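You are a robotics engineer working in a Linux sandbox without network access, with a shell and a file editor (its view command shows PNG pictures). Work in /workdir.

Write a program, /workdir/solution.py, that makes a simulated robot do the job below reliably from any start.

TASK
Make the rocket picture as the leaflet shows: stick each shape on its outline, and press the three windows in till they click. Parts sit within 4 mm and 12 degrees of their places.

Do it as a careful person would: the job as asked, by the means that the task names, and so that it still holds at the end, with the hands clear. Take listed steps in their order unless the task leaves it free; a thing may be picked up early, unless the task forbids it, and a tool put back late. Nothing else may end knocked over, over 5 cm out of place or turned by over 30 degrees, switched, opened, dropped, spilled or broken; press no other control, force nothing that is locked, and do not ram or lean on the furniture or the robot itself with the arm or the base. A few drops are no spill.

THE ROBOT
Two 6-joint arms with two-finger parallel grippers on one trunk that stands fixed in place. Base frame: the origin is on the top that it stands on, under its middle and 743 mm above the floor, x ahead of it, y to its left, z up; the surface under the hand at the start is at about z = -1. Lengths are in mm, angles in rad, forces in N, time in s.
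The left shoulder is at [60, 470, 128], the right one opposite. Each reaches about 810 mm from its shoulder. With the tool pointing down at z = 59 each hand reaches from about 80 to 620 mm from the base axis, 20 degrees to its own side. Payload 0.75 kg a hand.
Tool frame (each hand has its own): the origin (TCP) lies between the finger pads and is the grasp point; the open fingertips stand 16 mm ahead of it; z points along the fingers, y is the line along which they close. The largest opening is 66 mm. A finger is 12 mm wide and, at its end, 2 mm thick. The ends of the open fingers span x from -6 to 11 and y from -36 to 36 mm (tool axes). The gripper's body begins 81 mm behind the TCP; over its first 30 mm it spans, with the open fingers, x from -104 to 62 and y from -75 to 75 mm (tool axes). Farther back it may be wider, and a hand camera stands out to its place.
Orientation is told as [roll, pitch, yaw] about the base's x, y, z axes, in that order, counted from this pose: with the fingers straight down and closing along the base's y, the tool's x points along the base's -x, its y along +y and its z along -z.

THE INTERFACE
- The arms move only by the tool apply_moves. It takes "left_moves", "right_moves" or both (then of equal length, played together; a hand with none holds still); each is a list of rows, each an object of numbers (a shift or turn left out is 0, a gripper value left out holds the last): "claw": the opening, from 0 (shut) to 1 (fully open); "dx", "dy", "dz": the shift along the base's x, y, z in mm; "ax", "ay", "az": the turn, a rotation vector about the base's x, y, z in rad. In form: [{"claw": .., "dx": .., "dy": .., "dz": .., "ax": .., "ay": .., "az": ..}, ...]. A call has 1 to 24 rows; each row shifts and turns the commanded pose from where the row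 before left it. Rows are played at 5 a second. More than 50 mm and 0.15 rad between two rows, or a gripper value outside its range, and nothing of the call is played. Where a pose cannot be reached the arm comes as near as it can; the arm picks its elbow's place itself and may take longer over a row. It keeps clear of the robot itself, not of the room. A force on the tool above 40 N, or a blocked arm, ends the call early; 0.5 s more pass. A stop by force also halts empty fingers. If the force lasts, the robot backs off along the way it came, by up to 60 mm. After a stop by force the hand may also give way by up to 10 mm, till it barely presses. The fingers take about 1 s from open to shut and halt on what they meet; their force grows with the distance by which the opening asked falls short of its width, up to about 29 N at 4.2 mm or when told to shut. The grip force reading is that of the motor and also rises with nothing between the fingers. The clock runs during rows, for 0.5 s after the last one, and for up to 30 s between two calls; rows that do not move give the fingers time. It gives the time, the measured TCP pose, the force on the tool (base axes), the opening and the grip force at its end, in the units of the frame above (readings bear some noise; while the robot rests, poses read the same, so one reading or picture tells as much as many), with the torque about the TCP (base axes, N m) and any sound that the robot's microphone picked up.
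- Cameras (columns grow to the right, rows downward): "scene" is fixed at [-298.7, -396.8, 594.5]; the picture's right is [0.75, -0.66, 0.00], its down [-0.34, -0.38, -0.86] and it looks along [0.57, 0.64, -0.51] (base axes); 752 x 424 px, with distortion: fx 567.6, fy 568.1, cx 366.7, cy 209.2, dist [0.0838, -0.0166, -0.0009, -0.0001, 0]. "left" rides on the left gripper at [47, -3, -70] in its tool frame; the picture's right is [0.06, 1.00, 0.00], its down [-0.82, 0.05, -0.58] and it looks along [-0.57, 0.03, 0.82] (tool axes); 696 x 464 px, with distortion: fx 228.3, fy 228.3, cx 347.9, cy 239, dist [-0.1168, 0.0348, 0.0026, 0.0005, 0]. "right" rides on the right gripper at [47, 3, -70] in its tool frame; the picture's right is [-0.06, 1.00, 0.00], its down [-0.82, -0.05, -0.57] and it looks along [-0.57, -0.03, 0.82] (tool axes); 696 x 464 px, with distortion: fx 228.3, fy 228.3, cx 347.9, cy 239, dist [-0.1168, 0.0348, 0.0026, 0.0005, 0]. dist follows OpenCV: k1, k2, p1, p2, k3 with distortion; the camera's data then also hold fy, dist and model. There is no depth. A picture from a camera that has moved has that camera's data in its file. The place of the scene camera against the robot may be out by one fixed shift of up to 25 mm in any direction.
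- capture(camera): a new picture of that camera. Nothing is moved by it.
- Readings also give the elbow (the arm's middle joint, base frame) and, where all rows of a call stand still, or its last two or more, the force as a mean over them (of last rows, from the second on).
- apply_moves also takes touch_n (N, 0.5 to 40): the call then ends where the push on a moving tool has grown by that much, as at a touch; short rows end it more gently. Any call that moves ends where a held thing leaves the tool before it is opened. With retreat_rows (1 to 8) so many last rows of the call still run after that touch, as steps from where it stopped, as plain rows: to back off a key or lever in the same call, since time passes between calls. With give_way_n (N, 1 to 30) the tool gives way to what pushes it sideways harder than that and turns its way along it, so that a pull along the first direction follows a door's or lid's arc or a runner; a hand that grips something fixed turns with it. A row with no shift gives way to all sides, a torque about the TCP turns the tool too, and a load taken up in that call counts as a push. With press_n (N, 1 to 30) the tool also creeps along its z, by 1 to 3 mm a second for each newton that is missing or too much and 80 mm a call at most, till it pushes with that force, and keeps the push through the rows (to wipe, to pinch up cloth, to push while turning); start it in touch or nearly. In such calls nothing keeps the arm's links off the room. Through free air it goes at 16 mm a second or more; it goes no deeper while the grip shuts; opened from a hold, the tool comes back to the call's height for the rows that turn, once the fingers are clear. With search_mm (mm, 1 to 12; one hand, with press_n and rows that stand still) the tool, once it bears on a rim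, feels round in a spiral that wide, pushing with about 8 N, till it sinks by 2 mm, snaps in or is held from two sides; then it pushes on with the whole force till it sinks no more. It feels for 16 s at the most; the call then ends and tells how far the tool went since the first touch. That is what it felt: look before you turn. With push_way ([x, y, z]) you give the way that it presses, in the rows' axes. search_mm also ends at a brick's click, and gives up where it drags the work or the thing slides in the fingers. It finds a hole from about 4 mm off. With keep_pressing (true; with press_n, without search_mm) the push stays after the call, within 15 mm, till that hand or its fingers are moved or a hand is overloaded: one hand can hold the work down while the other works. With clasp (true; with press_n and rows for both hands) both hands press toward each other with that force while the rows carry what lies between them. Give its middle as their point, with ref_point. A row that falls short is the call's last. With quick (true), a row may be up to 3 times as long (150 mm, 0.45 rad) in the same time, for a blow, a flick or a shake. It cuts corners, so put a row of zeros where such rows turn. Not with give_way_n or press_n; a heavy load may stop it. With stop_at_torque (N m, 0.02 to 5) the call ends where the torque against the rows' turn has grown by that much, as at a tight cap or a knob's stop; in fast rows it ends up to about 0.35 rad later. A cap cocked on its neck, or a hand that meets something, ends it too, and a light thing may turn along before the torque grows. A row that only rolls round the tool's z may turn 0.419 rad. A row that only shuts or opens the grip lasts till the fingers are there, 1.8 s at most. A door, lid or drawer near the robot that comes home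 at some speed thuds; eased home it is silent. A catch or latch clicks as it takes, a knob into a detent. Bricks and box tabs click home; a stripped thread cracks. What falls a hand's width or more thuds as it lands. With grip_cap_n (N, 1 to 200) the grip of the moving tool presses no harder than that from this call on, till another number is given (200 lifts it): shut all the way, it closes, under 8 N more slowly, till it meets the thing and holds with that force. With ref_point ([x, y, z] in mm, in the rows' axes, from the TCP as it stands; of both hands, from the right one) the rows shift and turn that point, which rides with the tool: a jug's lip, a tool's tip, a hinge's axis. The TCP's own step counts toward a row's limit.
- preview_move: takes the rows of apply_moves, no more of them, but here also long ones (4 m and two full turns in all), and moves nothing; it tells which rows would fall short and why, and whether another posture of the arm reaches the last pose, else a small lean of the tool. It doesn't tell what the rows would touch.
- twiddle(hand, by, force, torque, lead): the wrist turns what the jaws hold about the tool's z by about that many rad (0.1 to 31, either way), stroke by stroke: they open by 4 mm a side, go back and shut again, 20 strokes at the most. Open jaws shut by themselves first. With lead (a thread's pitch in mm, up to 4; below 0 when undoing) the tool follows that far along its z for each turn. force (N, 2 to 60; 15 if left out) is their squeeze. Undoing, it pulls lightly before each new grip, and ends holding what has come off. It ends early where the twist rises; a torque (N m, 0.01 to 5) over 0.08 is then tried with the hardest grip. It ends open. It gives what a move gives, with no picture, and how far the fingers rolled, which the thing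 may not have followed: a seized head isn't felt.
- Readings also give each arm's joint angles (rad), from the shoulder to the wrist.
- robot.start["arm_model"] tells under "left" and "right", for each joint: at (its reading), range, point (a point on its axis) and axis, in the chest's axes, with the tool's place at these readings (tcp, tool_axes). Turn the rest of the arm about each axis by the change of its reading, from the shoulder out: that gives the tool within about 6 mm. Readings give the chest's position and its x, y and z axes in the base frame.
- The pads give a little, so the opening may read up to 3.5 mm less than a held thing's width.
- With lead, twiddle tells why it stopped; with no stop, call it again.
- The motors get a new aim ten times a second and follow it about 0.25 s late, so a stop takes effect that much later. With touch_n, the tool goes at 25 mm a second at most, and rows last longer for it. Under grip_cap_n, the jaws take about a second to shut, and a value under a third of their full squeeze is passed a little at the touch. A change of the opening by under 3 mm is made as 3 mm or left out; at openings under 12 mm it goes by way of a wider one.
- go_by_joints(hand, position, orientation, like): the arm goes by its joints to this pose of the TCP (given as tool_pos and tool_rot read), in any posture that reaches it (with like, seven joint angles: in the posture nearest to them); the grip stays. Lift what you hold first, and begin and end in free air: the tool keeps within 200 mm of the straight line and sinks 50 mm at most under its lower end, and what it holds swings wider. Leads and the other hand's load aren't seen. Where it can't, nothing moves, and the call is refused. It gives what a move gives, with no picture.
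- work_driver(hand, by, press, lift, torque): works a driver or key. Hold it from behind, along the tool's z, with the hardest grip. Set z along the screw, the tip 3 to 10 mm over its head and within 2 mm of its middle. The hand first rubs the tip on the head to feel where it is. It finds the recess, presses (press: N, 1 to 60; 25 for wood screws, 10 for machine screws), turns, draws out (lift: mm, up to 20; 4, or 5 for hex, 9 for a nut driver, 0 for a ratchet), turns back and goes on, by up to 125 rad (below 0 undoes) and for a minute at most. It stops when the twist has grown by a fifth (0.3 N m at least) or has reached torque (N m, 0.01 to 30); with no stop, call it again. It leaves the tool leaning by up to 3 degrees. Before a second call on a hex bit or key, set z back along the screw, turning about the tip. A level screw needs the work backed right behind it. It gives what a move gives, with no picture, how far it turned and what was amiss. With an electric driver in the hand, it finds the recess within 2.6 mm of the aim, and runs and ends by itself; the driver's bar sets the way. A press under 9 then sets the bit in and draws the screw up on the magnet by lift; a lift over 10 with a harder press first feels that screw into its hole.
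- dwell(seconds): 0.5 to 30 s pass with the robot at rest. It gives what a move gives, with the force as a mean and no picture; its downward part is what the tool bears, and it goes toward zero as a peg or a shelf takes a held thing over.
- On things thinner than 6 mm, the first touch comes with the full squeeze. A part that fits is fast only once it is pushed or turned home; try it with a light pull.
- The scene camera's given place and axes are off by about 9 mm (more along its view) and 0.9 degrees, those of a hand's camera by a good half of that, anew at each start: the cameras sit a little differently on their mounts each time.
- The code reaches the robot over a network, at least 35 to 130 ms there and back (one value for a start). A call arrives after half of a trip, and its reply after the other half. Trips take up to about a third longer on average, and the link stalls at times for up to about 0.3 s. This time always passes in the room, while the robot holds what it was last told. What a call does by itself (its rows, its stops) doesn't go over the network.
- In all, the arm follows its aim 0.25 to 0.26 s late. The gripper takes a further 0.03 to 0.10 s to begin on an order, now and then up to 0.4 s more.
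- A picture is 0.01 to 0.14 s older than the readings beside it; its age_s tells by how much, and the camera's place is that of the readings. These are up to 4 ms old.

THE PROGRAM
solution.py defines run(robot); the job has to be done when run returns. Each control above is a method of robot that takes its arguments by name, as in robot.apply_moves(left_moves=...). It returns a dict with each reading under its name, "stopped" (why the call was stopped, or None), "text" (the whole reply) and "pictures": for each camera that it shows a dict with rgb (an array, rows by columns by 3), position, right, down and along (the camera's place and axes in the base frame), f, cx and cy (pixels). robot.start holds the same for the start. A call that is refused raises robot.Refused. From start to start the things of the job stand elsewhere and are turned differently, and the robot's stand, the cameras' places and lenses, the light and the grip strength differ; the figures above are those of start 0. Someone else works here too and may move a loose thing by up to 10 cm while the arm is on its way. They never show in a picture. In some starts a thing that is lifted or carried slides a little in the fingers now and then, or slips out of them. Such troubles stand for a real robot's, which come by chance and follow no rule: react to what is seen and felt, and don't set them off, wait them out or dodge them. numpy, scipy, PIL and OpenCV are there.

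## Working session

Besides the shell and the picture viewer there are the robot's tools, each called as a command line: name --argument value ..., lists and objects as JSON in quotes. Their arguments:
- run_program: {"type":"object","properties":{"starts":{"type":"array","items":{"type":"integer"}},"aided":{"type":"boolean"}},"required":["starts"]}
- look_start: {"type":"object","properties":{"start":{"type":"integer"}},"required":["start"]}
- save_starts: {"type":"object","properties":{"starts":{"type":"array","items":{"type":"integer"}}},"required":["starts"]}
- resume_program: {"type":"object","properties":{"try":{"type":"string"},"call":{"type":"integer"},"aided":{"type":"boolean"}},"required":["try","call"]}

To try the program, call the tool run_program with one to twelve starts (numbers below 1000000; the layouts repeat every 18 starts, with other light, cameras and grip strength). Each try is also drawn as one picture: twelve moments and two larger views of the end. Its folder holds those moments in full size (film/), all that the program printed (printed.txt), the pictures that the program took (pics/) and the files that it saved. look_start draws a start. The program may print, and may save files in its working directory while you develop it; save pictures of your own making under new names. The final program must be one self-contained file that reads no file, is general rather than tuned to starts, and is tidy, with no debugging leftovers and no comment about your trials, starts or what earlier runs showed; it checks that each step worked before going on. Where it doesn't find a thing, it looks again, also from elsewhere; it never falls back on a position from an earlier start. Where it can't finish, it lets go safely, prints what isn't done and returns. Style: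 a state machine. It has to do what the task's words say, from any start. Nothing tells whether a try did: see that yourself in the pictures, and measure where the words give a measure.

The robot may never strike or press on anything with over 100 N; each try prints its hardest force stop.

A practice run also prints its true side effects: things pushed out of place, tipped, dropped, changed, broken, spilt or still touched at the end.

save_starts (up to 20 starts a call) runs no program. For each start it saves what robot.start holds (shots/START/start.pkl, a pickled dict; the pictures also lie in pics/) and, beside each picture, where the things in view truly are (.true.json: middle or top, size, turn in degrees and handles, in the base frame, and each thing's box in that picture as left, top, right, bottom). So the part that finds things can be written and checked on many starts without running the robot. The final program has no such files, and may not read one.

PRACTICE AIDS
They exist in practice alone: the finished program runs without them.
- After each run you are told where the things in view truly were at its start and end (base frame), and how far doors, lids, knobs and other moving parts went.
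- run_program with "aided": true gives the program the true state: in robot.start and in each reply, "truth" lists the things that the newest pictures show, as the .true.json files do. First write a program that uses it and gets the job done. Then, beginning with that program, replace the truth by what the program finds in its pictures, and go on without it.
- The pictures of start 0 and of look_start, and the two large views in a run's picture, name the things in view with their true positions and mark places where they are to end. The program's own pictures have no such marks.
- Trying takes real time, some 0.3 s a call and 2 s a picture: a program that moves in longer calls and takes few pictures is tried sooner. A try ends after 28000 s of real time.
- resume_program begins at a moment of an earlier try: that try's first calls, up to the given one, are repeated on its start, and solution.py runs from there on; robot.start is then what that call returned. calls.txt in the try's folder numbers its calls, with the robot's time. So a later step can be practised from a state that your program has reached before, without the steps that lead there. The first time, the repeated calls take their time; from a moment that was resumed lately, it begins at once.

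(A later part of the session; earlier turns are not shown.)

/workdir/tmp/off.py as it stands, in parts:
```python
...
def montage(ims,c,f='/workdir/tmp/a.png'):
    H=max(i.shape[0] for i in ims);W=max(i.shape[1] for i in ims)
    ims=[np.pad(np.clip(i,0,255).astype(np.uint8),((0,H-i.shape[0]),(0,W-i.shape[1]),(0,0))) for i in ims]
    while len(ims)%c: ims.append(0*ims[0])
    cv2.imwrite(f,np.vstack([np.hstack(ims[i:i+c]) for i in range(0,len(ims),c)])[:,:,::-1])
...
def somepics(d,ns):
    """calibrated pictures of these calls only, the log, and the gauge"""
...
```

```bash
cd /workdir && cat src/3_vision.py
```

```text
# ------------------------------------------------------------------------------------------------ vision

BRIGHTER = np.full(3, 0.58)
MAT_HUES, WOOD_HUES = (222, 250), (27, 42)

# A finger's blade and root as half-spaces (a, b, c, d) with a x + b y + c z <= d, in tool axes with y counted
# outward from the inner face of the fingertip, and the edges that outline the blade in the hand's camera.
FINGER_SOLIDS = [np.array([[0, 0, 1, 16.4], [1, 0, 0.21, 12.0], [-1, 0, 0.362, 7.8], [0, -1, -0.101, -1.3],
                           [0, 1, 0.42, 9.8]]),
                 np.array([[0, 0, 1, -26], [1, 0, 0.21, 12.5], [-1, 0, 0, 40], [0, -1, 0, -5], [0, 1, 0, 42]])]
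FINGER_EDGES = np.array([[[14.0, 14.0, -12], [8.6, 3.2, 14]], [[6.0, 0, 16], [0.5, 0, 16]],
                         [[-2.3, 0.2, 14], [-22.5, 5.9, -42]]])


def camera_pose(data):
    left, _, right = np.linalg.svd(np.array([data["right"], data["down"], data["along"]]).T)
    pose = shift(*data["position"])
    pose[:3, :3] = left @ right
    return pose


def sample(image, pixels, mode=cv2.INTER_LINEAR):
    return cv2.remap(image, pixels.astype(np.float32), None, mode, borderMode=cv2.BORDER_REPLICATE)


class Picture:
    """A picture of a hand's camera, with the state of the arm when it was taken."""

    def __init__(self, data, arm):
        self.data, self.arm = data, arm
        self.raw = cv2.GaussianBlur(np.asarray(data["rgb"], np.float32), (0, 0), 0.7)
        self.read_joints = arm.inverse(camera_pose(data) @ inv(arm.drawn_mount))
        self.opening = float(arm.read("opening"))
        self.refresh()

    def refresh(self):
        """Takes over the arm's present calibration."""
        self.rgb = self.raw * self.arm.gains
        self.tool = self.arm.forward(self.read_joints + self.arm.zero)
        self.camera = self.tool @ self.arm.mount

    def project(self, points):
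        local = (points - self.camera[:3, 3]) @ self.camera[:3, :3]
        depth = np.maximum(local[..., 2], 1e-3)
        x, y = np.clip(local[..., 0] / depth, -3, 3), np.clip(local[..., 1] / depth, -3, 3)
        k1, k2, p1, p2, k3 = self.data.get("dist", np.zeros(5))
        square = x * x + y * y
        radial = 1 + square * (k1 + square * (k2 + square * k3))
        across = x * radial + 2 * p1 * x * y + p2 * (square + 2 * x * x)
        down = y * radial + 2 * p2 * x * y + p1 * (square + 2 * y * y)
        return np.stack([self.data["f"] * across + self.data["cx"],
                         self.data.get("fy", self.data["f"]) * down + self.data["cy"]], -1)

    def frames(self, pixels):
        return ((pixels > 3) & (pixels < np.array(self.raw.shape[1::-1]) - 4)).all(-1)

    def shows(self, points):
        """Which points lie in the picture and not behind a finger."""
        shown = self.frames(self.project(points))
        rays = carry(inv(self.tool), points[shown]) - self.arm.mount[:3, 3]
        free = np.ones(len(rays), bool)
        for mirror in ([1, 1, 1], [1, -1, 1]):
            eye = self.arm.mount[:3, 3] * mirror - [0, self.opening / 2, 0]
            for solid in FINGER_SOLIDS:
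                rate = solid[:, :3] @ (rays * mirror).T + 1e-9
                entry = (solid[:, 3] - solid[:, :3] @ eye)[:, None] / rate
                free &= np.where(rate < 0, entry, 0).max(0) >= np.where(rate > 0, entry, 1).min(0)
        shown[shown] = free
        return shown

    def from_above(self, grid):
        """The picture as it lies on the grid's plane, and where it shows that plane."""
        return sample(self.rgb, self.project(grid.points)), self.shows(grid.points)

    def without(self, parts):
        """The picture with these parts, each a kind and a pose, blacked out."""
        rest = copy(self)
        rest.rgb = self.rgb.copy()
        for kind, pose in parts:
            for z in np.linspace(0, kind.height, 5):
                corners = self.project(carry(pose, lifted(kind.outline, z)))
                if self.frames(corners).any():
                    cv2.fillPoly(rest.rgb, [corners.round().astype(np.int32)], 0)
                    cv2.polylines(rest.rgb, [corners.round().astype(np.int32)], True, 0, 2)
        return rest


class Grid:
    """A level raster: its columns run along x and its rows along y."""

    def __init__(self, low, high, z, cell):
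        self.low, self.cell = np.array(low, float), cell
        x, y = np.meshgrid(np.arange(low[0], high[0], cell), np.arange(low[1], high[1], cell))
        self.points = np.stack([x, y, np.full(x.shape, float(z))], -1)

    def place(self, cells):
        return self.low + np.array(cells) * self.cell


def grid_round(place, half, z, cell):
    return Grid(np.array(place[:2]) - half, np.array(place[:2]) + half + cell / 2, z, cell)


def table_grid(z, cell):
    return Grid((-100, -520), (640, 720), z, cell)


def coloured(rgb, hues, saturation=0.33, value=45):
    hsv = cv2.cvtColor(rgb, cv2.COLOR_RGB2HSV)
    return ((hsv[..., 0] - hues[0]) % 360 < hues[1] - hues[0]) & (hsv[..., 1] > saturation) & (hsv[..., 2] > value)


def marks(points, directions, tint=(0, 0, 0), line=False):
    """Rows of features to look for: point, direction, tint, and whether it is a thin line or an edge.

    An edge has more of the tint on its left as the camera sees it; without a tint any change of colour counts.
    """
    return np.column_stack([points, directions, np.tile([*tint, line], (len(points), 1))])


def moved_marks(pose, rows):
    return np.column_stack([carry(pose, rows[:, :3]), rows[:, 3:6] @ pose[:3, :3].T, rows[:, 6:]])


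def behind_prism(kind, pose, eye, points, margin):
    """Which points a part at this pose hides from the eye."""
    eye, points = carry(inv(pose), eye), carry(inv(pose), points)
    hidden = np.zeros(len(points), bool)
    for z in np.linspace(0, kind.height, 4):
        entry = points + (eye - points) * ((z - points[:, 2:]) / (eye[2] - points[:, 2:]))
        near = (points[:, 2] < z + 0.5) & (norm(entry[:, :2], axis=1) < kind.radius + margin)
        hidden[near] |= polygon_distance(kind.outline, entry[near]) < margin
    return hidden


def part_marks(picture, kind, pose, shaded=False):
    """The edges of a part that face the camera, in the part's frame. In the hand's shade, only its silhouette."""
    eye = carry(inv(pose), picture.camera[:3, 3])
    flat, ways = along_polygon(kind.outline, 2, {BODY: 5, WINDOW: 0}.get(kind, 1.5))
    facing = ((eye[:2] - flat) * ways[:, ::-1] * [1, -1]).sum(1) > 0
    open_foot = facing & ~behind_prism(kind, np.eye(4), eye, lifted(flat), -0.2)
    flat = flat + kind.bevel * ways[:, ::-1] * [-1, 1]
    top, bottom, directions = lifted(flat, kind.height - kind.bevel), lifted(flat, kind.bevel), lifted(ways)
    pixels = picture.project(carry(pose, top))
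    along = picture.project(carry(pose, top + directions)) - pixels
    wall = picture.project(carry(pose, bottom)) - pixels
    wide = abs(along[:, 0] * wall[:, 1] - along[:, 1] * wall[:, 0]) > 3 * norm(along, axis=1)
    brink, hue = facing & wide & (not shaded), kind.tint * (kind.hues is not None)
    return np.vstack([marks(top[~facing], directions[~facing], hue if shaded else kind.tint),
                      marks(top[brink], directions[brink], BRIGHTER),
                      marks(bottom[open_foot], directions[open_foot], hue)])


def print_marks():
    rows = []
    for kind, place in OUTLINES:
        flat, ways = along_polygon(kind.outline, 2.5, 5 if kind is BODY else 2)
        rows.append(moved_marks(place, marks(lifted(flat), lifted(ways), BRIGHTER, line=True)))
    rows = np.vstack(rows)
    seam = (abs(rows[:, 1] - 69) < 2) & (abs(rows[:, 0]) < 28)
    return rows[~seam]


PRINT_MARKS = print_marks()


def board_marks(picture, pose):
    """The board's print, and its rim, which is darker in blue than the mat or the table."""
    eye = carry(inv(pose), picture.camera[:3, 3])
    flat, ways = along_polygon(BOARD, 5, 8)
    facing = ((eye[:2] - flat) * ways[:, ::-1] * [1, -1]).sum(1) > 0
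    rim = marks(np.column_stack([flat, -BOARD_THICKNESS * facing]), lifted(ways), (0, 0, -1))
    return np.vstack([PRINT_MARKS, rim])


@dataclass
class Fit:
    """Where a thing was found, how many of its features in view lie there, and their share."""
    pose: np.ndarray
    count: int = 0
    share: float = 0.0
    misfit: float = np.inf
    information: np.ndarray = None

    def merit(self):
        return self.share - self.misfit


def find_marks(picture, rows, reach):
    """Looks for features across their direction. Gives which were found, where, and the normals."""
    pixels = picture.project(rows[:, :3])
    along = picture.project(rows[:, :3] + 0.2 * rows[:, 3:6]) - pixels
    normals = along[:, ::-1] * [-1, 1] / (norm(along, axis=1, keepdims=True) + 1e-9)
    offsets = np.arange(-reach - 3, reach + 3.1, 0.5)
    spots = pixels[:, None] + offsets[:, None] * normals[:, None]
    side = normals[:, None, ::-1] * [-1, 1]
    profile = (sample(picture.rgb, spots + side, cv2.INTER_CUBIC) + sample(picture.rgb, spots - side, cv2.INTER_CUBIC)) / 2
    tint, line = rows[:, None, 6:9], rows[:, 9:] > 0
    fall = profile[:, 3:-7] - profile[:, 7:-3]
    level = (profile * tint).sum(2)
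    ridge = level[:, 5:-5] - (level[:, :-10] + level[:, 10:]) / 2
    strength = np.where(line, ridge, np.where(tint.any(2), (fall * tint).sum(2), norm(fall, axis=2)))
    before, peak, after = strength[:, :-2], strength[:, 1:-1], strength[:, 2:]
    offsets = offsets[6:-6]
    lopsided = line & (abs(level[:, :-10] - level[:, 10:]) > 1.5 * ridge)[:, 1:-1]
    merit = np.where((peak >= before) & (peak > after) & (peak > np.where(line, 9, 5)) & ~lopsided,
                     np.sqrt(abs(peak)) * np.exp(-(offsets / reach) ** 2), 0)
    best = np.arange(len(rows)), merit.argmax(1)
    bend = np.maximum(2 * peak[best] - before[best] - after[best], 1e-6)
    distance = offsets[best[1]] + 0.25 * (after[best] - before[best]) / bend
    return merit[best] > 0, pixels + normals * distance[:, None], normals


def fit_pose(picture, marks_at, guess, spread, reaches=(6, 4, 3, 2), pivot=np.eye(4), others=(), masked=True, swell=1e-3):
    """Moves a pose until its features lie on those of the picture.

    spread is how far the guess may be off (shift and turn, in the axes of the pivot, which rides on the thing),
    swell by how many pixels blur may have widened the outline; others are the kinds and poses of parts that may hide it.
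    """
    prior = np.diag(1 / np.square([*spread, swell]))
    probes = np.array([0.01, 0.01, 0.01, 1e-4, 1e-4, 1e-4, 0.01])
    change, back = np.zeros(7), inv(pivot)

    def pose_at(vector):
        return guess @ pivot @ pose_of(vector[:6]) @ back

    for reach in reaches:
        local = marks_at(pose_at(change))
        rows = moved_marks(pose_at(change), local)
        shown = picture.shows(rows[:, :3]) if masked else picture.frames(picture.project(rows[:, :3]))
        for kind, pose in others:
            shown &= ~behind_prism(kind, pose, picture.camera[:3, 3], rows[:, :3], 2.5)
        if shown.sum() < 8:
            return Fit(guess)
        found, spots, normals = find_marks(picture, rows[shown], reach)
        if found.sum() < 8:
            return Fit(guess)
        points, spots, normals = local[shown][found, :3], spots[found], normals[found]
        gaps = np.array([((spots - picture.project(carry(pose_at(vector), points))) * normals).sum(1) - vector[6]
                         for vector in (change, *(change + np.diag(probes)))])
        slopes, gap = (gaps[0] - gaps[1:]).T / probes, gaps[0]
        for scale in reach * np.array([0.6, 0.4, 0.3, 0.25, 0.25]):
            weights = 1 / (1 + (gap / scale) ** 2) ** 2 / (0.6 * reach) ** 2
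            information = slopes.T @ (slopes * weights[:, None])
            step = np.linalg.solve(information + prior, slopes.T @ (weights * gaps[0]) - prior @ change)
            gap = gaps[0] - slopes @ step
        change = change + step
    close = int((abs(gap) < 1).sum())
    return Fit(pose_at(change), close, close / shown.sum(), np.mean(np.minimum(gap ** 2, 0.5)), information[:6, :6])


def fit_mount(pictures):
    """The camera's pose in the tool's frame, from the outline of the open fingers in several pictures."""
    picture = Picture(pictures[0].data, pictures[0].arm)
    brightest = np.max([each.rgb.max(2) for each in pictures], 0)
    picture.rgb = np.dstack([brightest] * 3)
    rows = []
    for side in (1, -1):
        for start, end in (FINGER_EDGES + [0, picture.opening / 2, 0]) * [1, side, 1]:
            count = round(norm(end - start) / 3) + 6
            way = (end - start) / norm(end - start) * side
            rows.append(marks(np.linspace(start, end, count), np.tile(way, (count, 1)), -BRIGHTER))
    rows = np.vstack(rows)
    shifts = np.mgrid[-21:22:1.5, -18:19:1.5, -21:22:1.5].reshape(3, -1).T
    pixels = picture.project(carry(picture.tool, rows[:, :3] + shifts[:, None]))
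    along = picture.project(carry(picture.tool, rows[:, :3] + rows[:, 3:6] + shifts[:, None])) - pixels
    outward = 5 * along[..., ::-1] * [-1, 1] / norm(along, axis=2, keepdims=True).clip(1e-9)
    level = np.log(cv2.GaussianBlur(brightest, (0, 0), 2) + 10)
    contrast = (sample(level, pixels + outward) - sample(level, pixels - outward)).clip(-0.8, 0.8).mean(1)
    fit = fit_pose(picture, lambda pose: rows, picture.tool @ shift(*shifts[contrast.argmax()]),
                   [5, 5, 5, 0.008, 0.008, 0.008], (10, 6, 4, 2, 2), picture.arm.mount, masked=False)
    return inv(fit.pose) @ picture.camera, fit.share


def grey_gains(pictures):
    """Gains for red, green and blue that make the table grey."""
    grid = Grid((20, -330), (430, 480), 0, 5)
    colours = np.vstack([rgb[shown] for rgb, shown in (picture.from_above(grid) for picture in pictures)])
    pale = colours[(colours.min(1) > 0.78 * colours.max(1)) & (colours.max(1) < 250) & (colours.min(1) > 110)]
    table = np.median(pale, 0) if len(pale) > 100 else np.ones(3, np.float32)
    return np.clip(table.mean() / table, 0.92, 1.09)


def search_board(picture, z):
    """Finds the board anywhere in a picture by its print, even where the camera's pose is some degrees off."""
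    grey = picture.rgb.mean(2)
    ground = cv2.morphologyEx(grey, cv2.MORPH_OPEN, np.ones((7, 7)))
    lines = np.clip((grey - ground - 6) / 15, 0, 1) * (cv2.dilate(ground, np.ones((7, 7))) < 125)
    grid = table_grid(z, 1.5)
    plan = sample(lines.astype(np.float32), picture.project(grid.points)) * picture.shows(grid.points)
    plan = cv2.GaussianBlur(plan, (0, 0), 2)[::2, ::2]
    half, matches = 45, []
    for angle in np.radians(np.arange(0, 360, 4)):
        cells = np.round(carry(turn(z=angle), PRINT_MARKS[:, :3])[:, :2] / 3).astype(int) + half
        pattern = np.zeros((2 * half + 1, 2 * half + 1), np.float32)
        np.add.at(pattern, (cells[:, 1], cells[:, 0]), 1)
        pattern = cv2.GaussianBlur(pattern, (0, 0), 1) - cv2.GaussianBlur(pattern, (0, 0), 4)
        _, score, _, cell = cv2.minMaxLoc(cv2.filter2D(plan, -1, pattern, borderType=cv2.BORDER_CONSTANT))
        matches.append((score, angle, *grid.place(2 * np.array(cell))))
    fits = [fit_pose(picture, lambda pose: PRINT_MARKS, shift(x, y, z) @ turn(z=angle),
                     [30, 30, 25, 0.08, 0.08, 0.1], (10, 8, 6, 4, 3, 2, 2))
            for _, angle, x, y in sorted(matches, reverse=True)[:4]]
    return max(fits, key=lambda fit: fit.count)


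def calibrate(arms, sightings):
    """Sets the joints' zeros so that all sightings agree on one level board. Gives its pose and the misfits.

    A sighting is a picture, the board's pose in that camera, and the information on that pose.
    """
    floor = np.diag(np.square([0.8, 0.8, 1.0, 0.003, 0.003, 0.002]))
    whiteners = [np.linalg.cholesky(inv(floor + inv(information) / 2)).T for _, _, information in sightings]
    zero_spread = np.tile(np.radians([1, 1, 1, 2.5, 2.5, 2.5]), len(arms))

    def board_of(values):
        return shift(*values[:3]) @ turn(z=values[3])

    def misfits(values):
        zeros = dict(zip(arms, values[4:].reshape(-1, 6)))
        return np.array([whitener @ vector_of(
            inv(picture.arm.forward(picture.read_joints + zeros[picture.arm]) @ picture.arm.mount @ seen)
            @ board_of(values)) for (picture, seen, _), whitener in zip(sightings, whiteners)])

    last = sightings[-1][0].camera @ sightings[-1][1]
    values = np.concatenate([last[:3, 3], [heading(last)], *[arm.zero for arm in arms]])
    for loss in ("linear", "cauchy"):
        values = least_squares(lambda v: np.r_[misfits(v).ravel(), v[4:] / zero_spread, v[2] / 5], values,
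                               x_scale="jac", loss=loss, f_scale=3, max_nfev=30).x
    for arm, zero in zip(arms, values[4:].reshape(-1, 6)):
        arm.zero = zero
    return board_of(values), norm(misfits(values), axis=1)


def silhouette(kind, angle, eye, grid):
    """The cells of the grid that a part in its middle covers, its walls included. The grid lies on its top."""
    top = carry(turn(z=angle), lifted(kind.outline))[:, :2] + grid.points[..., :2].mean((0, 1))
    to_foot = (eye[:2] - top) * kind.height / (eye[2] - grid.points[0, 0, 2] + kind.height)
    mask = np.zeros(grid.points.shape[:2], np.uint8)
    for share in np.linspace(0, 1, 5):
        corners = (top + share * to_foot - grid.low) / grid.cell
        cv2.fillPoly(mask, [np.round(16 * corners).astype(np.int32)], 1, shift=4)
    return mask


def colour_masks(kind, rgb):
    """Where a small picture has the colour of this kind, and where it has it more vividly than a printed outline."""
    if kind is SLAB:
        return [(rgb.max(2) < 115) & ~coloured(rgb, MAT_HUES, 0.2)] * 2
    chroma = np.ptp(rgb, axis=2) * coloured(rgb, kind.hues, 0.28)
    return chroma > 0, chroma > 0.4 * cv2.blur(chroma, (5, 5)).max()


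def match_shape(picture, kind, place, z, reach):
    """The pose near a place at which the part's silhouette best covers its colour, and how well (1 at most)."""
    cell, matches = kind.radius / 20, []
    window, wide = (grid_round(place, cells * cell, z + kind.height, cell) for cells in (40, 40 + round(reach / cell)))
    rgb, shown = picture.from_above(wide)
    votes = np.dstack([np.where(mask, 1, -1) * shown for mask in colour_masks(kind, rgb)]).astype(np.float32)
    for angle in np.arange(0, 2 * np.pi / kind.symmetry, min(0.14, 8 / kind.radius)):
        inside = silhouette(kind, angle, picture.camera[:3, 3], window)
        border = cv2.dilate(inside, np.ones((9, 9))) - inside
        pattern = np.dstack([inside / inside.sum(), -(border / border.sum())]).astype(np.float32) / 2
        _, score, _, corner = cv2.minMaxLoc(cv2.matchTemplate(votes, pattern, cv2.TM_CCORR))
        matches.append((score, angle, *wide.place(np.array(corner) + 40)))
    score, angle, x, y = max(matches)
    return shift(x, y, z) @ turn(z=angle), score


def shape_guesses(picture, kind, grid, plan, z):
    """Rough poses for the patches of the part's colour that have its size and shape, or hold it and a neighbour."""
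    rgb, shown = plan
    _, _, stats, middles = cv2.connectedComponentsWithStats((coloured(rgb, kind.hues) & shown).astype(np.uint8))
    sizes = stats[1:, cv2.CC_STAT_AREA] * grid.cell ** 2 / kind.area
    matches = [match_shape(picture, kind, grid.place(middle), z, kind.radius * max(0.6, size / 2))
               for middle, size in zip(middles[1:], sizes) if 0.5 < size < 4]
    return [(pose, score) for pose, score in matches if score > 0.55]


def disc_guesses(grid, plan, z):
    """Rough poses for the grey patches that are brighter or pinker than the ground all round a window's rim."""
    rgb, shown = plan
    levels = np.log(cv2.GaussianBlur(rgb, (0, 0), 1) + 5) @ np.array([[10, 22], [0, -44], [0, 22]], np.float32)
    cells = np.stack(np.meshgrid(np.arange(rgb.shape[1]), np.arange(rgb.shape[0])), -1).astype(np.float32)
    score, top = 0, [levels[..., 0]] * 4
    for way in ring([1 / grid.cell], 16).astype(np.float32):
        inner, outer = sample(levels, cells + 9 * way), sample(levels, cells + 14.5 * way)
        top.append(inner[..., 0])
        score += np.clip(np.maximum(*cv2.split(inner - outer)), -1, 1) / 16
    score = (score - 0.2 * np.std(top, 0)) * (shown & (rgb.min(2) > np.maximum(0.82 * rgb.max(2), 70)))
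    peaks = (score > 0.72) & (score == cv2.dilate(score, np.ones((11, 11))))
    return [(shift(*grid.points[row, column, :2], z), score[row, column]) for row, column in np.argwhere(peaks)]


def fit_part(picture, kind, guess, spread, reaches=(6, 4, 3, 2), others=(), shaded=False, swell=1e-3):
    spread = np.array(spread) * [1, 1, 1, 1, 1, 1e-3 if kind is WINDOW else 1]
    return fit_pose(picture, lambda pose: part_marks(picture, kind, pose, shaded), guess, spread, reaches,
                    others=others, swell=swell)


def fit_tilted(picture, kind, fit, others=()):
    """Tries whether a part that fits badly lies aslant."""
    middle = shift(z=kind.height / 2)
    tilted = [fit_part(picture, kind, fit.pose @ middle @ turn(*tilt) @ inv(middle), [3, 3, 3, 0.1, 0.1, 0.1],
                       (4, 3, 2, 2), others) for tilt in ring([0.18], 4)]
    return max([fit] + tilted, key=lambda each: each.share + 0.2 * (each is fit))


def fit_guess(picture, kind, guess):
    """Fits a part from a rough pose, in which a flame may point the wrong way."""
    reach = max(2, round(800 / norm(guess[:3, 3] - picture.camera[:3, 3])))

    def attempt(shaded):
        return max((fit_part(picture, kind, guess @ turn(z=angle), [5, 5, 2, 0.02, 0.02, 0.2],
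                             (reach, max(2, reach // 2), 2, 2), shaded=shaded)
                    for angle in ((0, np.pi) if kind is FLAME else (0,))), key=Fit.merit)

    fit = attempt(False)
    if fit.share < 0.7 or kind is WINDOW:
        fit = max(fit, attempt(True), key=Fit.merit)
    return fit_tilted(picture, kind, fit) if fit.share < 0.7 else fit


def find_parts(picture, grid, z, kinds, known):
    """The parts that lie at about this height on the grid, besides the known ones, each as its kind, pose and score.

    Parts of one colour run together in a picture, so those that are known or found are blacked out.
    """
    eye, found = picture.camera[:3, 3], []
    pixels = picture.project(grid.points)
    shown = picture.shows(grid.points) & (norm(grid.points[..., :2] - eye[:2], axis=2) < 1.5 * (eye[2] - z))
    for kind in sorted(kinds, key=lambda each: -each.area) + [FLAME] * (FLAME in kinds):
        rest = picture.without([each[:2] for each in known + found if kind.looks_like(each[0])])
        plan = sample(rest.rgb, pixels), shown
        for guess, score in disc_guesses(grid, plan, z) if kind is WINDOW else shape_guesses(rest, kind, grid, plan, z):
            fit = fit_guess(picture, kind, guess)
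            if fit.share > 0.6 and all(apart(fit.pose, each[1]) > 8 for each in known + found if each[0] is kind):
                found.append((kind, fit.pose, score * fit.share))
    return found
```

```bash
cd /workdir && cat dg.sh; cat tmp/off.py; cat tmp/e27.py; cat src/dev.py; ./dg.sh runs/032_start1007 . | head -120
```

```text
#!/bin/bash
# dg.sh dir pattern
grep -E "$2" $1/dbg.txt | cut -c1-220 | sed 's/  */ /g'
import sys,glob,pickle,time;sys.path.insert(0,'/workdir/tmp')
exec(compile(''.join(open(f).read() for f in sorted(glob.glob('/workdir/src/[1-9]*.py'))),'/workdir/tmp/lib.py','exec'))
dbg=lambda *a:None
np.set_printoptions(precision=2,suppress=True,linewidth=200)
class Fake:
    def __init__(s,start): s.start=start
NMAX=10**6
def loadlog(d):
    log=pickle.load(open(d+"/log.pkl","rb"))[:NMAX]
    for l in log:
        if 'png' in l:
            for p in l['r']['pictures'].values(): p['rgb']=cv2.imdecode(l['png'],1);p['n']=l['n']
    return log
def loadrun(d):
    log=loadlog(d);rb=Fake(log[0]['r']);arms={s:Arm(rb,s) for s in('left','right')};pics=[];truth={}
    for l in log:
        for t in l['r'].get('truth',[]): truth[(t['name'],round(t['centre'][0]/4),round(t['centre'][1]/4))]=t
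        if 'left_tool_pos' in l['r']:
            for a in arms.values(): a.reply=l['r']
        if l['call']=='capture' and l['kw']['camera']!='scene':
            c=l['kw']['camera'];pics.append(Picture(l['r']['pictures'][c],arms[c]))
    return arms,pics,list(truth.values())
def tpose(t): return shift(*t['centre'])@turn(z=np.radians(t['yaw']))
def calibrated(d):
    arms,pics,truth=loadrun(d);c=pickle.load(open(d+'/cal.pkl','rb'))
    for s,a in arms.items(): a.mount,a.zero,a.gains=c[s]
    for p in pics: p.refresh()
    return arms,pics,truth,c['board']
SURV=sorted(glob.glob('/workdir/runs/00[78]_*'))
def montage(ims,c,f='/workdir/tmp/a.png'):
    H=max(i.shape[0] for i in ims);W=max(i.shape[1] for i in ims)
    ims=[np.pad(np.clip(i,0,255).astype(np.uint8),((0,H-i.shape[0]),(0,W-i.shape[1]),(0,0))) for i in ims]
    while len(ims)%c: ims.append(0*ims[0])
    cv2.imwrite(f,np.vstack([np.hstack(ims[i:i+c]) for i in range(0,len(ims),c)])[:,:,::-1])
def gauge(truth,board):
    B=tpose([t for t in truth if t['name']=='picture board'][0])@shift(z=2);return board@inv(B)
def jointlog(d):
    """per apply_moves call: n, side, joints before, aims (joint space per row), joints after, wrench"""
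    log=pickle.load(open(d+'/log.pkl','rb'));rb=Fake(log[0]['r']);arms={s:Arm(rb,s) for s in('left','right')};out=[]
    for l in log[1:]:
        if l['call']=='go_by_joints': a=arms[l['kw']['hand']];a.aim=a.reading()
        if l['call']=='apply_moves':
            s='left' if 'left_moves' in l['kw'] else 'right';a=arms[s];q0=a.inverse(a.reading());A=[]
            for r in l['kw'][s+'_moves']: a.aim=stepped(a.aim,np.array([r.get(k,0) for k in ROW_KEYS]));A.append(a.inverse(a.aim))
            a.reply=l['r'];out.append((l['n'],a,q0,np.array(A),a.inverse(a.reading()),np.r_[a.read('wrist_force'),a.read('ft_torque')*1000],a.read('joint angles')[[0,1,3,4,5,6]]))
        if 'left_tool_pos' in l['r']:
            for a in arms.values(): a.reply=l['r']
    return out
Picture.n=property(lambda s:s.data['n'])
def somepics(d,ns):
    """calibrated pictures of these calls only, the log, and the gauge"""
    log=pickle.load(open(d+'/log.pkl','rb'));c=pickle.load(open(d+'/cal.pkl','rb'));rb=Fake(log[0]['r']);arms={s:Arm(rb,s) for s in('left','right')};pics={}
    for s,a in arms.items(): a.mount,a.zero,a.gains=c[s]
    for l in log:
        if 'left_tool_pos' in l['r']:
            for a in arms.values(): a.reply=l['r']
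        if l['n'] in ns and 'png' in l:
            s=l['kw']['camera'];p=dict(l['r']['pictures'][s],rgb=cv2.imdecode(l['png'],1),n=l['n']);pics[l['n']]=Picture(p,arms[s])
    T=[t for l in log[:30] for t in l['r'].get('truth',[])]
    return pics,log,(gauge(T,c['board']) if T else c['board'])
def overlay(p,rows,z=2,reach=2):
    im=cv2.resize(p.rgb.clip(0,255).astype(np.uint8),None,fx=z,fy=z,interpolation=cv2.INTER_CUBIC);rows=rows[p.shows(rows[:,:3])];f,s,n=find_marks(p,rows,reach);px=p.project(rows[:,:3])
    for a,ok in zip(px,f&(abs(((s-px)*n).sum(1))<1)): cv2.circle(im,tuple(((a+.5)*z-.5).round().astype(int)),1,(0,255,0) if ok else (255,0,255),-1)
    return im
def filepics(d,count=14,ref='/workdir/runs/026_start26'):
    import json
    start=pickle.load(open(ref+'/log.pkl','rb'))[0]['r'];c=pickle.load(open(d+'/cal.pkl','rb'))
    arms={s:Arm(Fake(start),s) for s in('left','right')};pics=[]
    for s,a in arms.items(): a.mount,a.zero,a.gains=c[s]
    for f in sorted(glob.glob(d+'/pics/*t.png'))[2:2+count]:
        p=json.load(open(f[:-3]+'json'));p['rgb']=cv2.imread(f)[:,:,::-1];p['n']=int(f.split('/')[-1][:3]);pics.append(Picture(p,arms[f.split('_')[-1][:-4]]))
    return arms,pics,c['board']
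def sceneview(sc,pics):
    g=table_grid(sc.floor,2.5);P=[p.from_above(g) for p in pics];im=np.nanmedian([np.where(s[...,None],r,np.nan) for r,s in P],0);im=np.nan_to_num(im).clip(0,255).astype(np.uint8)
    for poly,col in [(sc.mat,(0,255,0))]+[(b[0],(255,0,0)) for b in sc.blocks]: cv2.polylines(im,[((poly-g.low)/g.cell).astype(np.int32)],True,col,1)
    return im.transpose(1,0,2)[::-1,::-1]

_rng = np.random.default_rng(5)
_travel = Job.travel
def _t(self, arm, goal, opening=None):
    # forced drops: open the fingers part way along the carry
    if self.held is not None and self.step.tries == 1 and _rng.random() < 0.6:
        way = self.planner.route(arm, goal, carry(self.held, lifted(self.part.kind.outline)))
        arm.follow(way[:1 + int(_rng.random() ** 0.6 * len(way))], 45); arm.set_fingers(66); arm.set_fingers(0)
        raise Blocked("forced drop")
    return _travel(self, arm, goal, opening)
Job.travel = _t
_init = Job.__init__
def _i(self, robot):
    global _rng
    _init(self, robot); _rng = np.random.default_rng(int(abs(robot.start['left_tool_pos'][0]) * 10))
Job.__init__ = _i
MOST_MISHAPS = 40
LIMIT = 3600


# ---- dev wrapper
import pickle as _pk, threading as _th, os as _os, time as _tm, traceback as _tb
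np.set_printoptions(precision=2, suppress=True, linewidth=200)
class _Rec:
    def __init__(s, robot):
        s._r = robot; s.start = robot.start; s.Refused = robot.Refused; s.n = 0
        s.log = [dict(n=0, call='start', kw={}, r=s._strip(robot.start))]
    def _strip(s, r):
        r = dict(r)
        r['pictures'] = {c: {k: v for k, v in p.items() if k != 'rgb'} for c, p in r.get('pictures', {}).items()}
        return r
    def __getattr__(s, name):
        def f(**kw):
            r = getattr(s._r, name)(**kw); s.n += 1
            s.log.append(dict(n=s.n, call=name, kw=kw, r=s._strip(r)))
            ex = {k: v for k, v in r.items() if not k.startswith(('left_', 'right_', 'chest', 'left joints', 'right joints')) and k not in ('time', 'text', 'pictures', 'truth') and v}
            if ex: dbg('  >>', ex)
            for c, p in r.get('pictures', {}).items():
                p['n'] = s.n; s.log[-1]['png'] = cv2.imencode('.png', p['rgb'])[1]
            return r
        return f
_run = run
_f = None
def dbg(*a):
    print(f'[{REC.n}]', *a, file=_f, flush=True)
def dbg_cal(job):
    _pk.dump(dict({a.side: (a.mount, a.zero, a.gains) for a in job.arms}, board=job.scene.board), open('cal.pkl', 'wb'))
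    dbg([(p.kind.name, p.pose[:2, 3].round().tolist(), round(float(p.score), 1)) for p in job.scene.loose])
def _judge(T):
    b = [t for t in T if 'board' in t[0]][0]; B = shift(*b[1:4]) @ turn(z=np.radians(b[4])); o = []; ok = 0
    for t in T:
        r = inv(B) @ shift(*t[1:4]) @ turn(z=np.radians(t[4])); c = t[0][0]; r = r @ shift(y={'s': -1.81, 'n': -7.75}.get(c, 0))
        G = {'r': [BODY_PLACE], 'n': [shift(y=85.5)], 'f': [p for _, p in OUTLINES[:4]], 's': [shift(*p) for p in STARS.values()], 'w': [shift(y=8 + y) for y in SOCKETS]}.get(c)
        if not G: continue
        g = min(G, key=lambda g: apart(g, r)); e = apart(g, r); a = np.degrees(abs(wrapped(heading(r) - heading(g), 2 * np.pi / {'r': 2, 'n': 3, 's': 5, 'w': 1e6}.get(c, 1))))
        good = e < 4 and a < 12 and (13 <= r[2, 3] <= 15.1 if c == 'w' else 6 <= r[2, 3] <= 8); ok += good
        o.append(f"{c}{e:.1f}/{(r[2, 3] if c == 'w' else a):.0f}{'' if good else '!!'}")
    return f'JUDGE {ok}/13 ' + ' '.join(o)
def run(robot):
    global REC, _f
    import _thread
    for sec, fn in ((LIMIT, _thread.interrupt_main), (LIMIT + 60, lambda: _os._exit(1))):
        t = _th.Timer(sec, fn); t.daemon = True; t.start()
    REC = _Rec(robot); _f = open('dbg.txt', 'w'); t0 = _tm.time()
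    try: _run(REC)
    except BaseException: print(_tb.format_exc()[-900:])
    finally:
        if 'truth' in robot.start:
            T = robot.capture(camera='scene')['truth']; _pk.dump(T, open('end.pkl', 'wb')); print(_judge([(t['name'], *t['centre'], t['yaw']) for t in T]))
        dbg('real', round(_tm.time() - t0), 'cpu', round(_tm.process_time())); _pk.dump(REC.log, open('log.pkl', 'wb'))
LIMIT = globals().get('LIMIT', 2400)
[0] SURVEY None
[9] mount 1.0
[23] mount 1.0
[31] cal [0.64 0.77 0.94 0.65 0.83 1.77 1.17 1.19 1.01 1.52 0.69]
[31] [('flame', [295.0, -151.0], 3.3), ('flame', [180.0, 279.0], 1.0), ('flame', [135.0, -183.0], 0.9), ('flame', [397.0, 412.0], 0.9), ('body', [310.0, 288.0], 3.5), ('window', [419.0, -197.0], 2.6), ('window', [138.0, 
[31] CHOOSE None
[32] plans [(2.7, True), (0.1, True), (2.4, True), (0.4, True)]
[32] INSPECT flame
[34] travel [-0.63 1.51 -1.55 0.29 0.24 -0.21]
[35] seen flame [ 0.71 -0.33 -0.56 0.12 -0.18 0.64] 0.7
[36] travel [-0.09 -0.07 1.27 -0.19 -0.26 -0.09]
[37] seen flame [-0.33 -0.49 0.59 0.02 -0.15 -0.28] 0.89
[37] crossing [-0.06 0.15 0.42] 0.05 0.4
[37] PICK flame
[38] descend [-0.41 0.66 -0.5 ]
[39] grip 12.0 18.2 0.0
[40] CARRY flame
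[43] !! stopped forced drop
[43] RECOVER flame
[45] FIND_BOARD flame
[46] travel [-0.48 -0.43 1.52 -0.16 -0.06 -0.18]
[47] board [-0.56 -0.93 -0.53 -0.09 0.04 -0.08] 573 0.99
[47] LOOK_ROUND flame
[48] travel [-1.8 0.42 -1.25 0.11 0.21 0.05]
[49] seen window [ 0.25 0.23 0.57 0.14 -0.02 -0. ] 0.86
[49] seen window [-0.9 -0.64 1.07 -0.07 0.28 0. ] 0.79
[49] seen body [-1.19 -4.57 -0.55 -0.12 -0.27 0. ] 0.64
[49] seen flame [-20.13 0.23 0.54 -0.02 -0.26 8.78] 0.85
[49] CHOOSE flame
[50] plans [(2.7, True), (0.4, True), (2.5, True), (0.6, True)]
[50] INSPECT flame
[51] travel [-0.35 -0.17 -1.33 0.06 0.15 0.29]
[52] seen flame [-0.84 0.43 -0.22 0.04 0.64 0.16] 0.84
[53] travel [-1.14 1.53 -0.9 0.23 0.24 -0.09]
[54] seen flame [ 0.27 -1.19 0.57 0.02 -0.07 0.11] 0.84
[54] crossing [ 0.83 -0.21 -1.29] 0.49 -0.9
[54] PICK flame
[55] descend [-0.75 1.06 -0.92]
[56] grip 12.0 17.5 0.0
[57] CARRY flame
[58] travel [ 2.02 -0.94 0.85 -0.35 -0.23 0.38]
[59] held [ 0.14 -0.16 0.01 0.06 -0.01 0.29] 37 1.0 12.0
[59] board [ 1.04 1.48 0.72 0.02 -0. 0.19] 193 0.92
[59] STICK flame
[60] descend [-0.2 0.72 -1.1 ]
[60] line [ 0.46 -0.56]
[61] line [-0.05 -1.13]
[62] line [-0.43 -0.78]
[63] line [0.36 0.8 ]
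[64] line [0.41 0.23]
[65] lower 5.5 2 [-0.45 1.53 3.06] [-0.36 0.55 -6.38]
[66] lower 0 4 [-1.42 1.72 6.09] [ 0.11 -0.2 -0.1 ]
[67] lower 0 10 [-1.34 1.08 12.96] [ 0.04 0.03 -0.09]
[67] landed [ 0.03 -1.11 -1.05]
[68] lower 0 0 [ 0.52 -1.07 3.49] [ 0. -0.1 0. ]
[70] CHECK flame
[72] board [-0.36 -0.27 0.21 -0.13 0.16 -0.03] 473 0.96
[72] placed [ 1.73 -0.15 -0.02] 0.0 53 1.0 0.0 flame
[72] TICK_OFF flame
[72] CHOOSE flame
[73] plans [(0.9, True), (0.8, True), (0.8, True)]
[73] INSPECT flame
[75] travel [-0.73 -0.57 0.35 -0.04 0.11 -0.16]
[76] seen flame [-1.71 -0.6 0.19 -0.42 -0.44 0.89] 0.84
[77] travel [ 0.91 -0.57 1.5 -0.06 -0.35 0. ]
[78] seen flame [-0.01 0.17 -0.02 -0.16 -0.01 -0.04] 0.93
[78] seen blue star [-0.92 0.73 -0.12 -0.11 -0.15 0.37] 0.71
[78] crossing [-0.02 0.13 0.39] 0.03 0.5
[78] PICK flame
[79] descend [ 0.06 -0.49 0.71]
[80] grip 12.0 19.3 0.0
[81] CARRY flame
[84] !! stopped forced drop
[84] RECOVER flame
[86] FIND_BOARD flame
[87] travel [ 0.93 -0.41 -0.51 -0.21 -0.24 0.16]
[88] board [-0.78 -1.41 -0.75 -0.06 0.03 -0.18] 535 0.98
[88] LOOK_ROUND flame
[90] travel [ 0.21 0.36 -2.72 0.33 0.28 0.11]
[91] seen flame [ 1.07 -0.05 1.13 0.04 0.01 -0.28] 0.96
[91] CHOOSE flame
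[92] plans [(0.9, True), (0.8, True), (1.0, True)]
[92] INSPECT flame
[95] travel [ 1.14 -0.45 1.33 0.27 -0.15 0.17]
[96] seen flame [ 0.38 0.5 -0.84 -0.08 -0.37 0.33] 0.77
[97] travel [-0.2 -1.62 -1.09 -0.32 0.21 -0.08]
[98] seen flame [-0.16 -0.24 0.07 -0.27 0.11 0.03] 0.9
[98] crossing [-0.07 -0.26 0.6 ] 0.05 -0.2
[98] PICK flame
[99] descend [-0.26 -2.4 -0.61]
[100] descend [ 0.34 -0.6 -0.01]
[101] grip 12.0 18.3 0.0
[102] CARRY flame
[104] travel [ 0.92 0.81 -0.81 0.33 0.03 0.2 ]
[105] held [ 0.02 -0.03 -0.02 -0.09 0.2 0.02] 42 1.0 12.0
[105] board [-0.5 1.87 0.64 0.05 0.03 0.1 ] 210 1.0
[105] STICK flame
[106] descend [-1.49 0.26 -0.63]
[106] line [-1.12 1.24]
[107] line [-0.46 0.05]
[108] lower 4.9 2 [-0.56 -0.1 2.95] [-0.43 -0.91 -5.15]
[109] lower 0 4 [0.34 1.15 7.04] [-0. 0.1 -0.1]
[110] lower 0 10 [-1.78 -4.61 12.27] [ 0.1 0.09 -0.01]
[110] landed [ 0.48 0.17 -0.34]
[111] lower 0 0 [0.93 2.37 3.71] [-0.02 -0.01 -0.02]
[113] CHECK flame
[115] board [-0.31 0.37 -0.06 0.13 0.07 -0.05] 234 1.0
[115] placed [ 0.09 0.62 -0.01] 0.0 57 0.98 0.0 flame
[115] TICK_OFF flame
[115] CHOOSE flame
[116] plans [(7.2, True), (0.3, True)]
[116] INSPECT flame
[121] travel [ 1.44 0.09 1.28 -0.08 -0.26 0.25]
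[122] seen flame [-0.1 1.56 -0.2 0.04 0.61 0.22] 0.88
[123] travel [-2.27 1.37 -1.16 0.24 0.41 0.17]
[124] seen flame [ 0.13 -0.39 0.45 0.03 0.06 -0.15] 0.91
[124] seen body [ 0.1 5.08 0.01 0.83 -0.42 -0.14] 0.69
[124] crossing [ 0.08 0.28 -0.52] 0.13 -0.3
[124] PICK flame
[125] descend [-1.28 0.46 0.18]
```

```bash
cd /workdir && for r in 1007 1008; do echo == $r; ./dg.sh runs/032_start$r 'seen flame|held|placed.*flame|!!|TICK|loose' | awk '/TICK_OFF body/{exit} {print}' | cut -c1-110; ./dg.sh runs/032_start$r 'placed.*flame' | tail -4; done
```

```text
== 1007
[35] seen flame [ 0.71 -0.33 -0.56 0.12 -0.18 0.64] 0.7
[37] seen flame [-0.33 -0.49 0.59 0.02 -0.15 -0.28] 0.89
[43] !! stopped forced drop
[49] seen flame [-20.13 0.23 0.54 -0.02 -0.26 8.78] 0.85
[52] seen flame [-0.84 0.43 -0.22 0.04 0.64 0.16] 0.84
[54] seen flame [ 0.27 -1.19 0.57 0.02 -0.07 0.11] 0.84
[59] held [ 0.14 -0.16 0.01 0.06 -0.01 0.29] 37 1.0 12.0
[59] STICK flame
[72] placed [ 1.73 -0.15 -0.02] 0.0 53 1.0 0.0 flame
[72] TICK_OFF flame
[76] seen flame [-1.71 -0.6 0.19 -0.42 -0.44 0.89] 0.84
[78] seen flame [-0.01 0.17 -0.02 -0.16 -0.01 -0.04] 0.93
[84] !! stopped forced drop
[91] seen flame [ 1.07 -0.05 1.13 0.04 0.01 -0.28] 0.96
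[96] seen flame [ 0.38 0.5 -0.84 -0.08 -0.37 0.33] 0.77
[98] seen flame [-0.16 -0.24 0.07 -0.27 0.11 0.03] 0.9
[105] held [ 0.02 -0.03 -0.02 -0.09 0.2 0.02] 42 1.0 12.0
[105] STICK flame
[115] placed [ 0.09 0.62 -0.01] 0.0 57 0.98 0.0 flame
[115] TICK_OFF flame
[122] seen flame [-0.1 1.56 -0.2 0.04 0.61 0.22] 0.88
[124] seen flame [ 0.13 -0.39 0.45 0.03 0.06 -0.15] 0.91
[130] !! stopped forced drop
[137] seen flame [ 2.22 -0.65 1.17 0.03 0.01 -0.04] 0.97
[140] seen flame [-0.47 1.56 -0.28 0.06 0.6 -0. ] 0.91
[142] seen flame [ 0.31 -0.72 1.08 0.06 -0.01 -0.01] 0.94
[147] held [-0.09 -1.44 -0. -0.04 0.04 -0.66] 28 0.78 12.0
[147] STICK flame
[157] placed [ 0.1 1.47 -0.01] 0.8 53 1.0 0.0 flame
[157] TICK_OFF flame
[163] seen flame [ 0.65 -0.23 -0.44 0.04 0.31 0.59] 0.89
[165] seen flame [-0.41 0.12 0.27 0.06 0.05 0.24] 0.9
[170] held [ 0.12 0.28 0.02 0.21 0.12 -0.12] 34 0.97 12.0
[170] STICK flame
[181] placed [ 0.1 -0.94 -0.01] 0.4 53 1.0 0.0 flame
[181] TICK_OFF flame
[193] held [-0.11 0.09 0.32 0.13 -0.14 -0.04] 124 1.0 53.3
[193] STICK body
[547] placed [2.53 1.11 0.01] 0.3 53 1.0 0.0 flame
[549] placed [0.14 0.64 0.01] 0.1 53 1.0 0.0 flame
[551] placed [0.57 1.59 0.01] 0.4 53 1.0 0.0 flame
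[553] placed [-0.04 -1. 0.01] 0.5 53 1.0 0.0 flame
== 1008
[36] seen flame [ 0.05 -2.37 -1.53 -0.04 0.11 -1.21] 0.66
[36] seen flame [-2.73 -0.26 0.51 -9.84 -0.43 -3.58] 0.57
[38] seen flame [-0.17 0.45 -1.51 -0.13 0.02 1.52] 0.89
[43] held [ 0.19 0.38 0. 0.03 -0.01 -0.1 ] 37 0.97 12.1
[43] STICK flame
[53] placed [-0.05 -1.57 -0.02] 0.2 53 1.0 0.0 flame
[53] TICK_OFF flame
[56] seen flame [ 2.2 1.49 -1.64 0.02 -0.77 0.04] 0.84
[58] seen flame [-0.74 -0.25 0.05 -0.03 -0.01 0.22] 0.85
[64] !! stopped forced drop
[70] seen flame [19.41 0.83 -0.19 -0.02 -0.13 -1.82] 0.88
[73] seen flame [ 0.32 -0.9 -0.9 -0.06 0.37 0.34] 0.82
[75] seen flame [-0.14 0.44 -0.39 -0.04 -0.04 0.15] 0.85
[80] held [ 0.04 0.24 -0.02 -0.14 -0. -0.03] 36 0.92 12.1
[80] STICK flame
[91] placed [-0.26 -1.31 -0.01] 0.9 53 1.0 0.0 flame
[91] TICK_OFF flame
[94] seen flame [ 1.47 -1.07 -0.19 -0.02 0.31 0.09] 0.84
[97] seen flame [ 0.17 0.25 0.18 0.02 -0.15 0.13] 0.86
[102] held [ 0.37 0.57 0.02 0.16 -0.03 0.61] 40 0.89 12.1
[102] STICK flame
[111] placed [-0.57 -2.18 -0.01] 0.2 53 1.0 0.0 flame
[111] TICK_OFF flame
[114] seen flame [ 1.32 0.45 -1.96 0.14 -0.57 4.18] 0.77
[116] seen flame [-0.01 -0.3 -1.03 -0.06 0.03 -0.15] 0.97
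[122] !! stopped forced drop
[128] seen flame [-1.44 0.33 -0.13 -0. 0. -3.67] 0.91
[131] seen flame [ 0.22 -0.61 -1.09 0.1 0.82 0.63] 0.91
[133] seen flame [ 0.17 0.3 -0.1 0.04 -0.11 -0.07] 0.94
[138] held [ 0.23 -1.36 -0.01 -0.03 -0.06 0.28] 33 0.75 12.1
[138] STICK flame
[147] placed [-0.61 1.12 -0.01] 0.3 53 1.0 0.0 flame
[147] TICK_OFF flame
[158] held [-0.03 1.7 0.28 -0.73 -0.2 -0.05] 124 0.85 53.2
[158] STICK body
[178] held [ 0.37 1.05 -0.14 -1.65 0.1 0.49] 114 0.78 53.2
[178] STICK body
[627] placed [ 0.6 -1.35 0.01] 0.2 53 1.0 0.0 flame
[629] placed [ 1.22 -1.92 0.01] 0.3 53 1.0 0.0 flame
[631] placed [ 0.15 -1.24 0.01] 0.7 53 1.0 0.0 flame
[633] placed [-0.38 0.28 0.01] 0.4 53 1.0 0.0 flame
```

```bash
cd /workdir && ls runs/032_start1007 runs/032_start1007/film | head -30; cat runs/032_start1007/printed.txt | tail -3; cat > tmp/q50.py <<'E'
from off import *
ims=[]
for d,ns in (('032_start1007',(37,54,547)),('032_start1008',(58,75,629))):
    P,log,G=somepics('/workdir/runs/'+d,ns)
    for n in ns:
        im=P[n].raw;ims.append(cv2.resize(im[130:400,200:500],None,fx=1.7,fy=1.7,interpolation=cv2.INTER_CUBIC))
        print(n,[t for l in log if l['n']==n for t in l['r']['truth'] if t['name'].startswith('fl')][:2])
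montage(ims,3)
E
cd tmp && timeout 200 python q50.py
```

```text
runs/032_start1007:
cal.pkl
calls.txt
dbg.txt
end.pkl
film
film.png
log.pkl
pics
printed.txt
solution.py

runs/032_start1007/film:
00_0s.png
01_45s.png
02_104s.png
03_150s.png
04_216s.png
05_302s.png
06_476s.png
07_665s.png
08_868s.png
09_1015s.png
10_1186s.png
11_1253s.png
Stopped in CARRY: forced drop
Stopped in CARRY: forced drop
JUDGE 12/13 r0.6/0 n2.1/0 f2.2/179!! f1.8/0 f1.3/1 f1.5/0 s1.1/0 s0.7/1 s3.0/1 s0.6/1 w0.6/15 w0.9/15 w1.2/15
37 [{'name': 'flame shape', 'centre': [179.0, 279.0, 6.0], 'size': [13.0, 52.0, 10.0], 'yaw': -173.0, 'tilt': 0, 'foot_top_z': [1.0, 11.0]}, {'name': 'flame shape', 'centre': [289.0, -152.0, 6.0], 'size': [13.0, 52.0, 10.0], 'yaw': 39.0, 'tilt': 0, 'foot_top_z': [1.0, 11.0]}]
54 [{'name': 'flame shape', 'centre': [234.0, 191.0, 6.0], 'size': [13.0, 52.0, 10.0], 'yaw': 58.0, 'tilt': 180, 'foot_top_z': [1.0, 11.0]}, {'name': 'flame shape', 'centre': [396.0, 410.0, 6.0], 'size': [13.0, 52.0, 10.0], 'yaw': 2.0, 'tilt': 2, 'foot_top_z': [0.0, 12.0]}]
547 [{'name': 'flame shape', 'centre': [246.0, 80.0, 10.0], 'size': [13.0, 52.0, 10.0], 'yaw': 84.0, 'tilt': 180, 'foot_top_z': [5.0, 15.0]}, {'name': 'flame shape', 'centre': [247.0, 108.0, 10.0], 'size': [13.0, 52.0, 10.0], 'yaw': -113.0, 'tilt': 0, 'foot_top_z': [5.0, 15.0]}]
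58 [{'name': 'flame shape', 'centre': [189.0, 193.0, -1.0], 'size': [13.0, 52.0, 10.0], 'yaw': 14.0, 'tilt': 0, 'foot_top_z': [-6.0, 4.0]}, {'name': 'flame shape', 'centre': [265.0, 408.0, 1.0], 'size': [13.0, 52.0, 10.0], 'yaw': -37.0, 'tilt': 0, 'foot_top_z': [-4.0, 6.0]}]
75 [{'name': 'flame shape', 'centre': [265.0, 164.0, 5.0], 'size': [13.0, 52.0, 10.0], 'yaw': 113.0, 'tilt': 180, 'foot_top_z': [0.0, 10.0]}, {'name': 'flame shape', 'centre': [265.0, 408.0, 1.0], 'size': [13.0, 52.0, 10.0], 'yaw': -37.0, 'tilt': 0, 'foot_top_z': [-4.0, 6.0]}]
629 [{'name': 'flame shape', 'centre': [269.0, 186.0, 5.0], 'size': [13.0, 52.0, 10.0], 'yaw': 96.0, 'tilt': 180, 'foot_top_z': [0.0, 10.0]}, {'name': 'flame shape', 'centre': [275.0, 242.0, 5.0], 'size': [13.0, 52.0, 10.0], 'yaw': -121.0, 'tilt': 0, 'foot_top_z': [0.0, 10.0]}]
```

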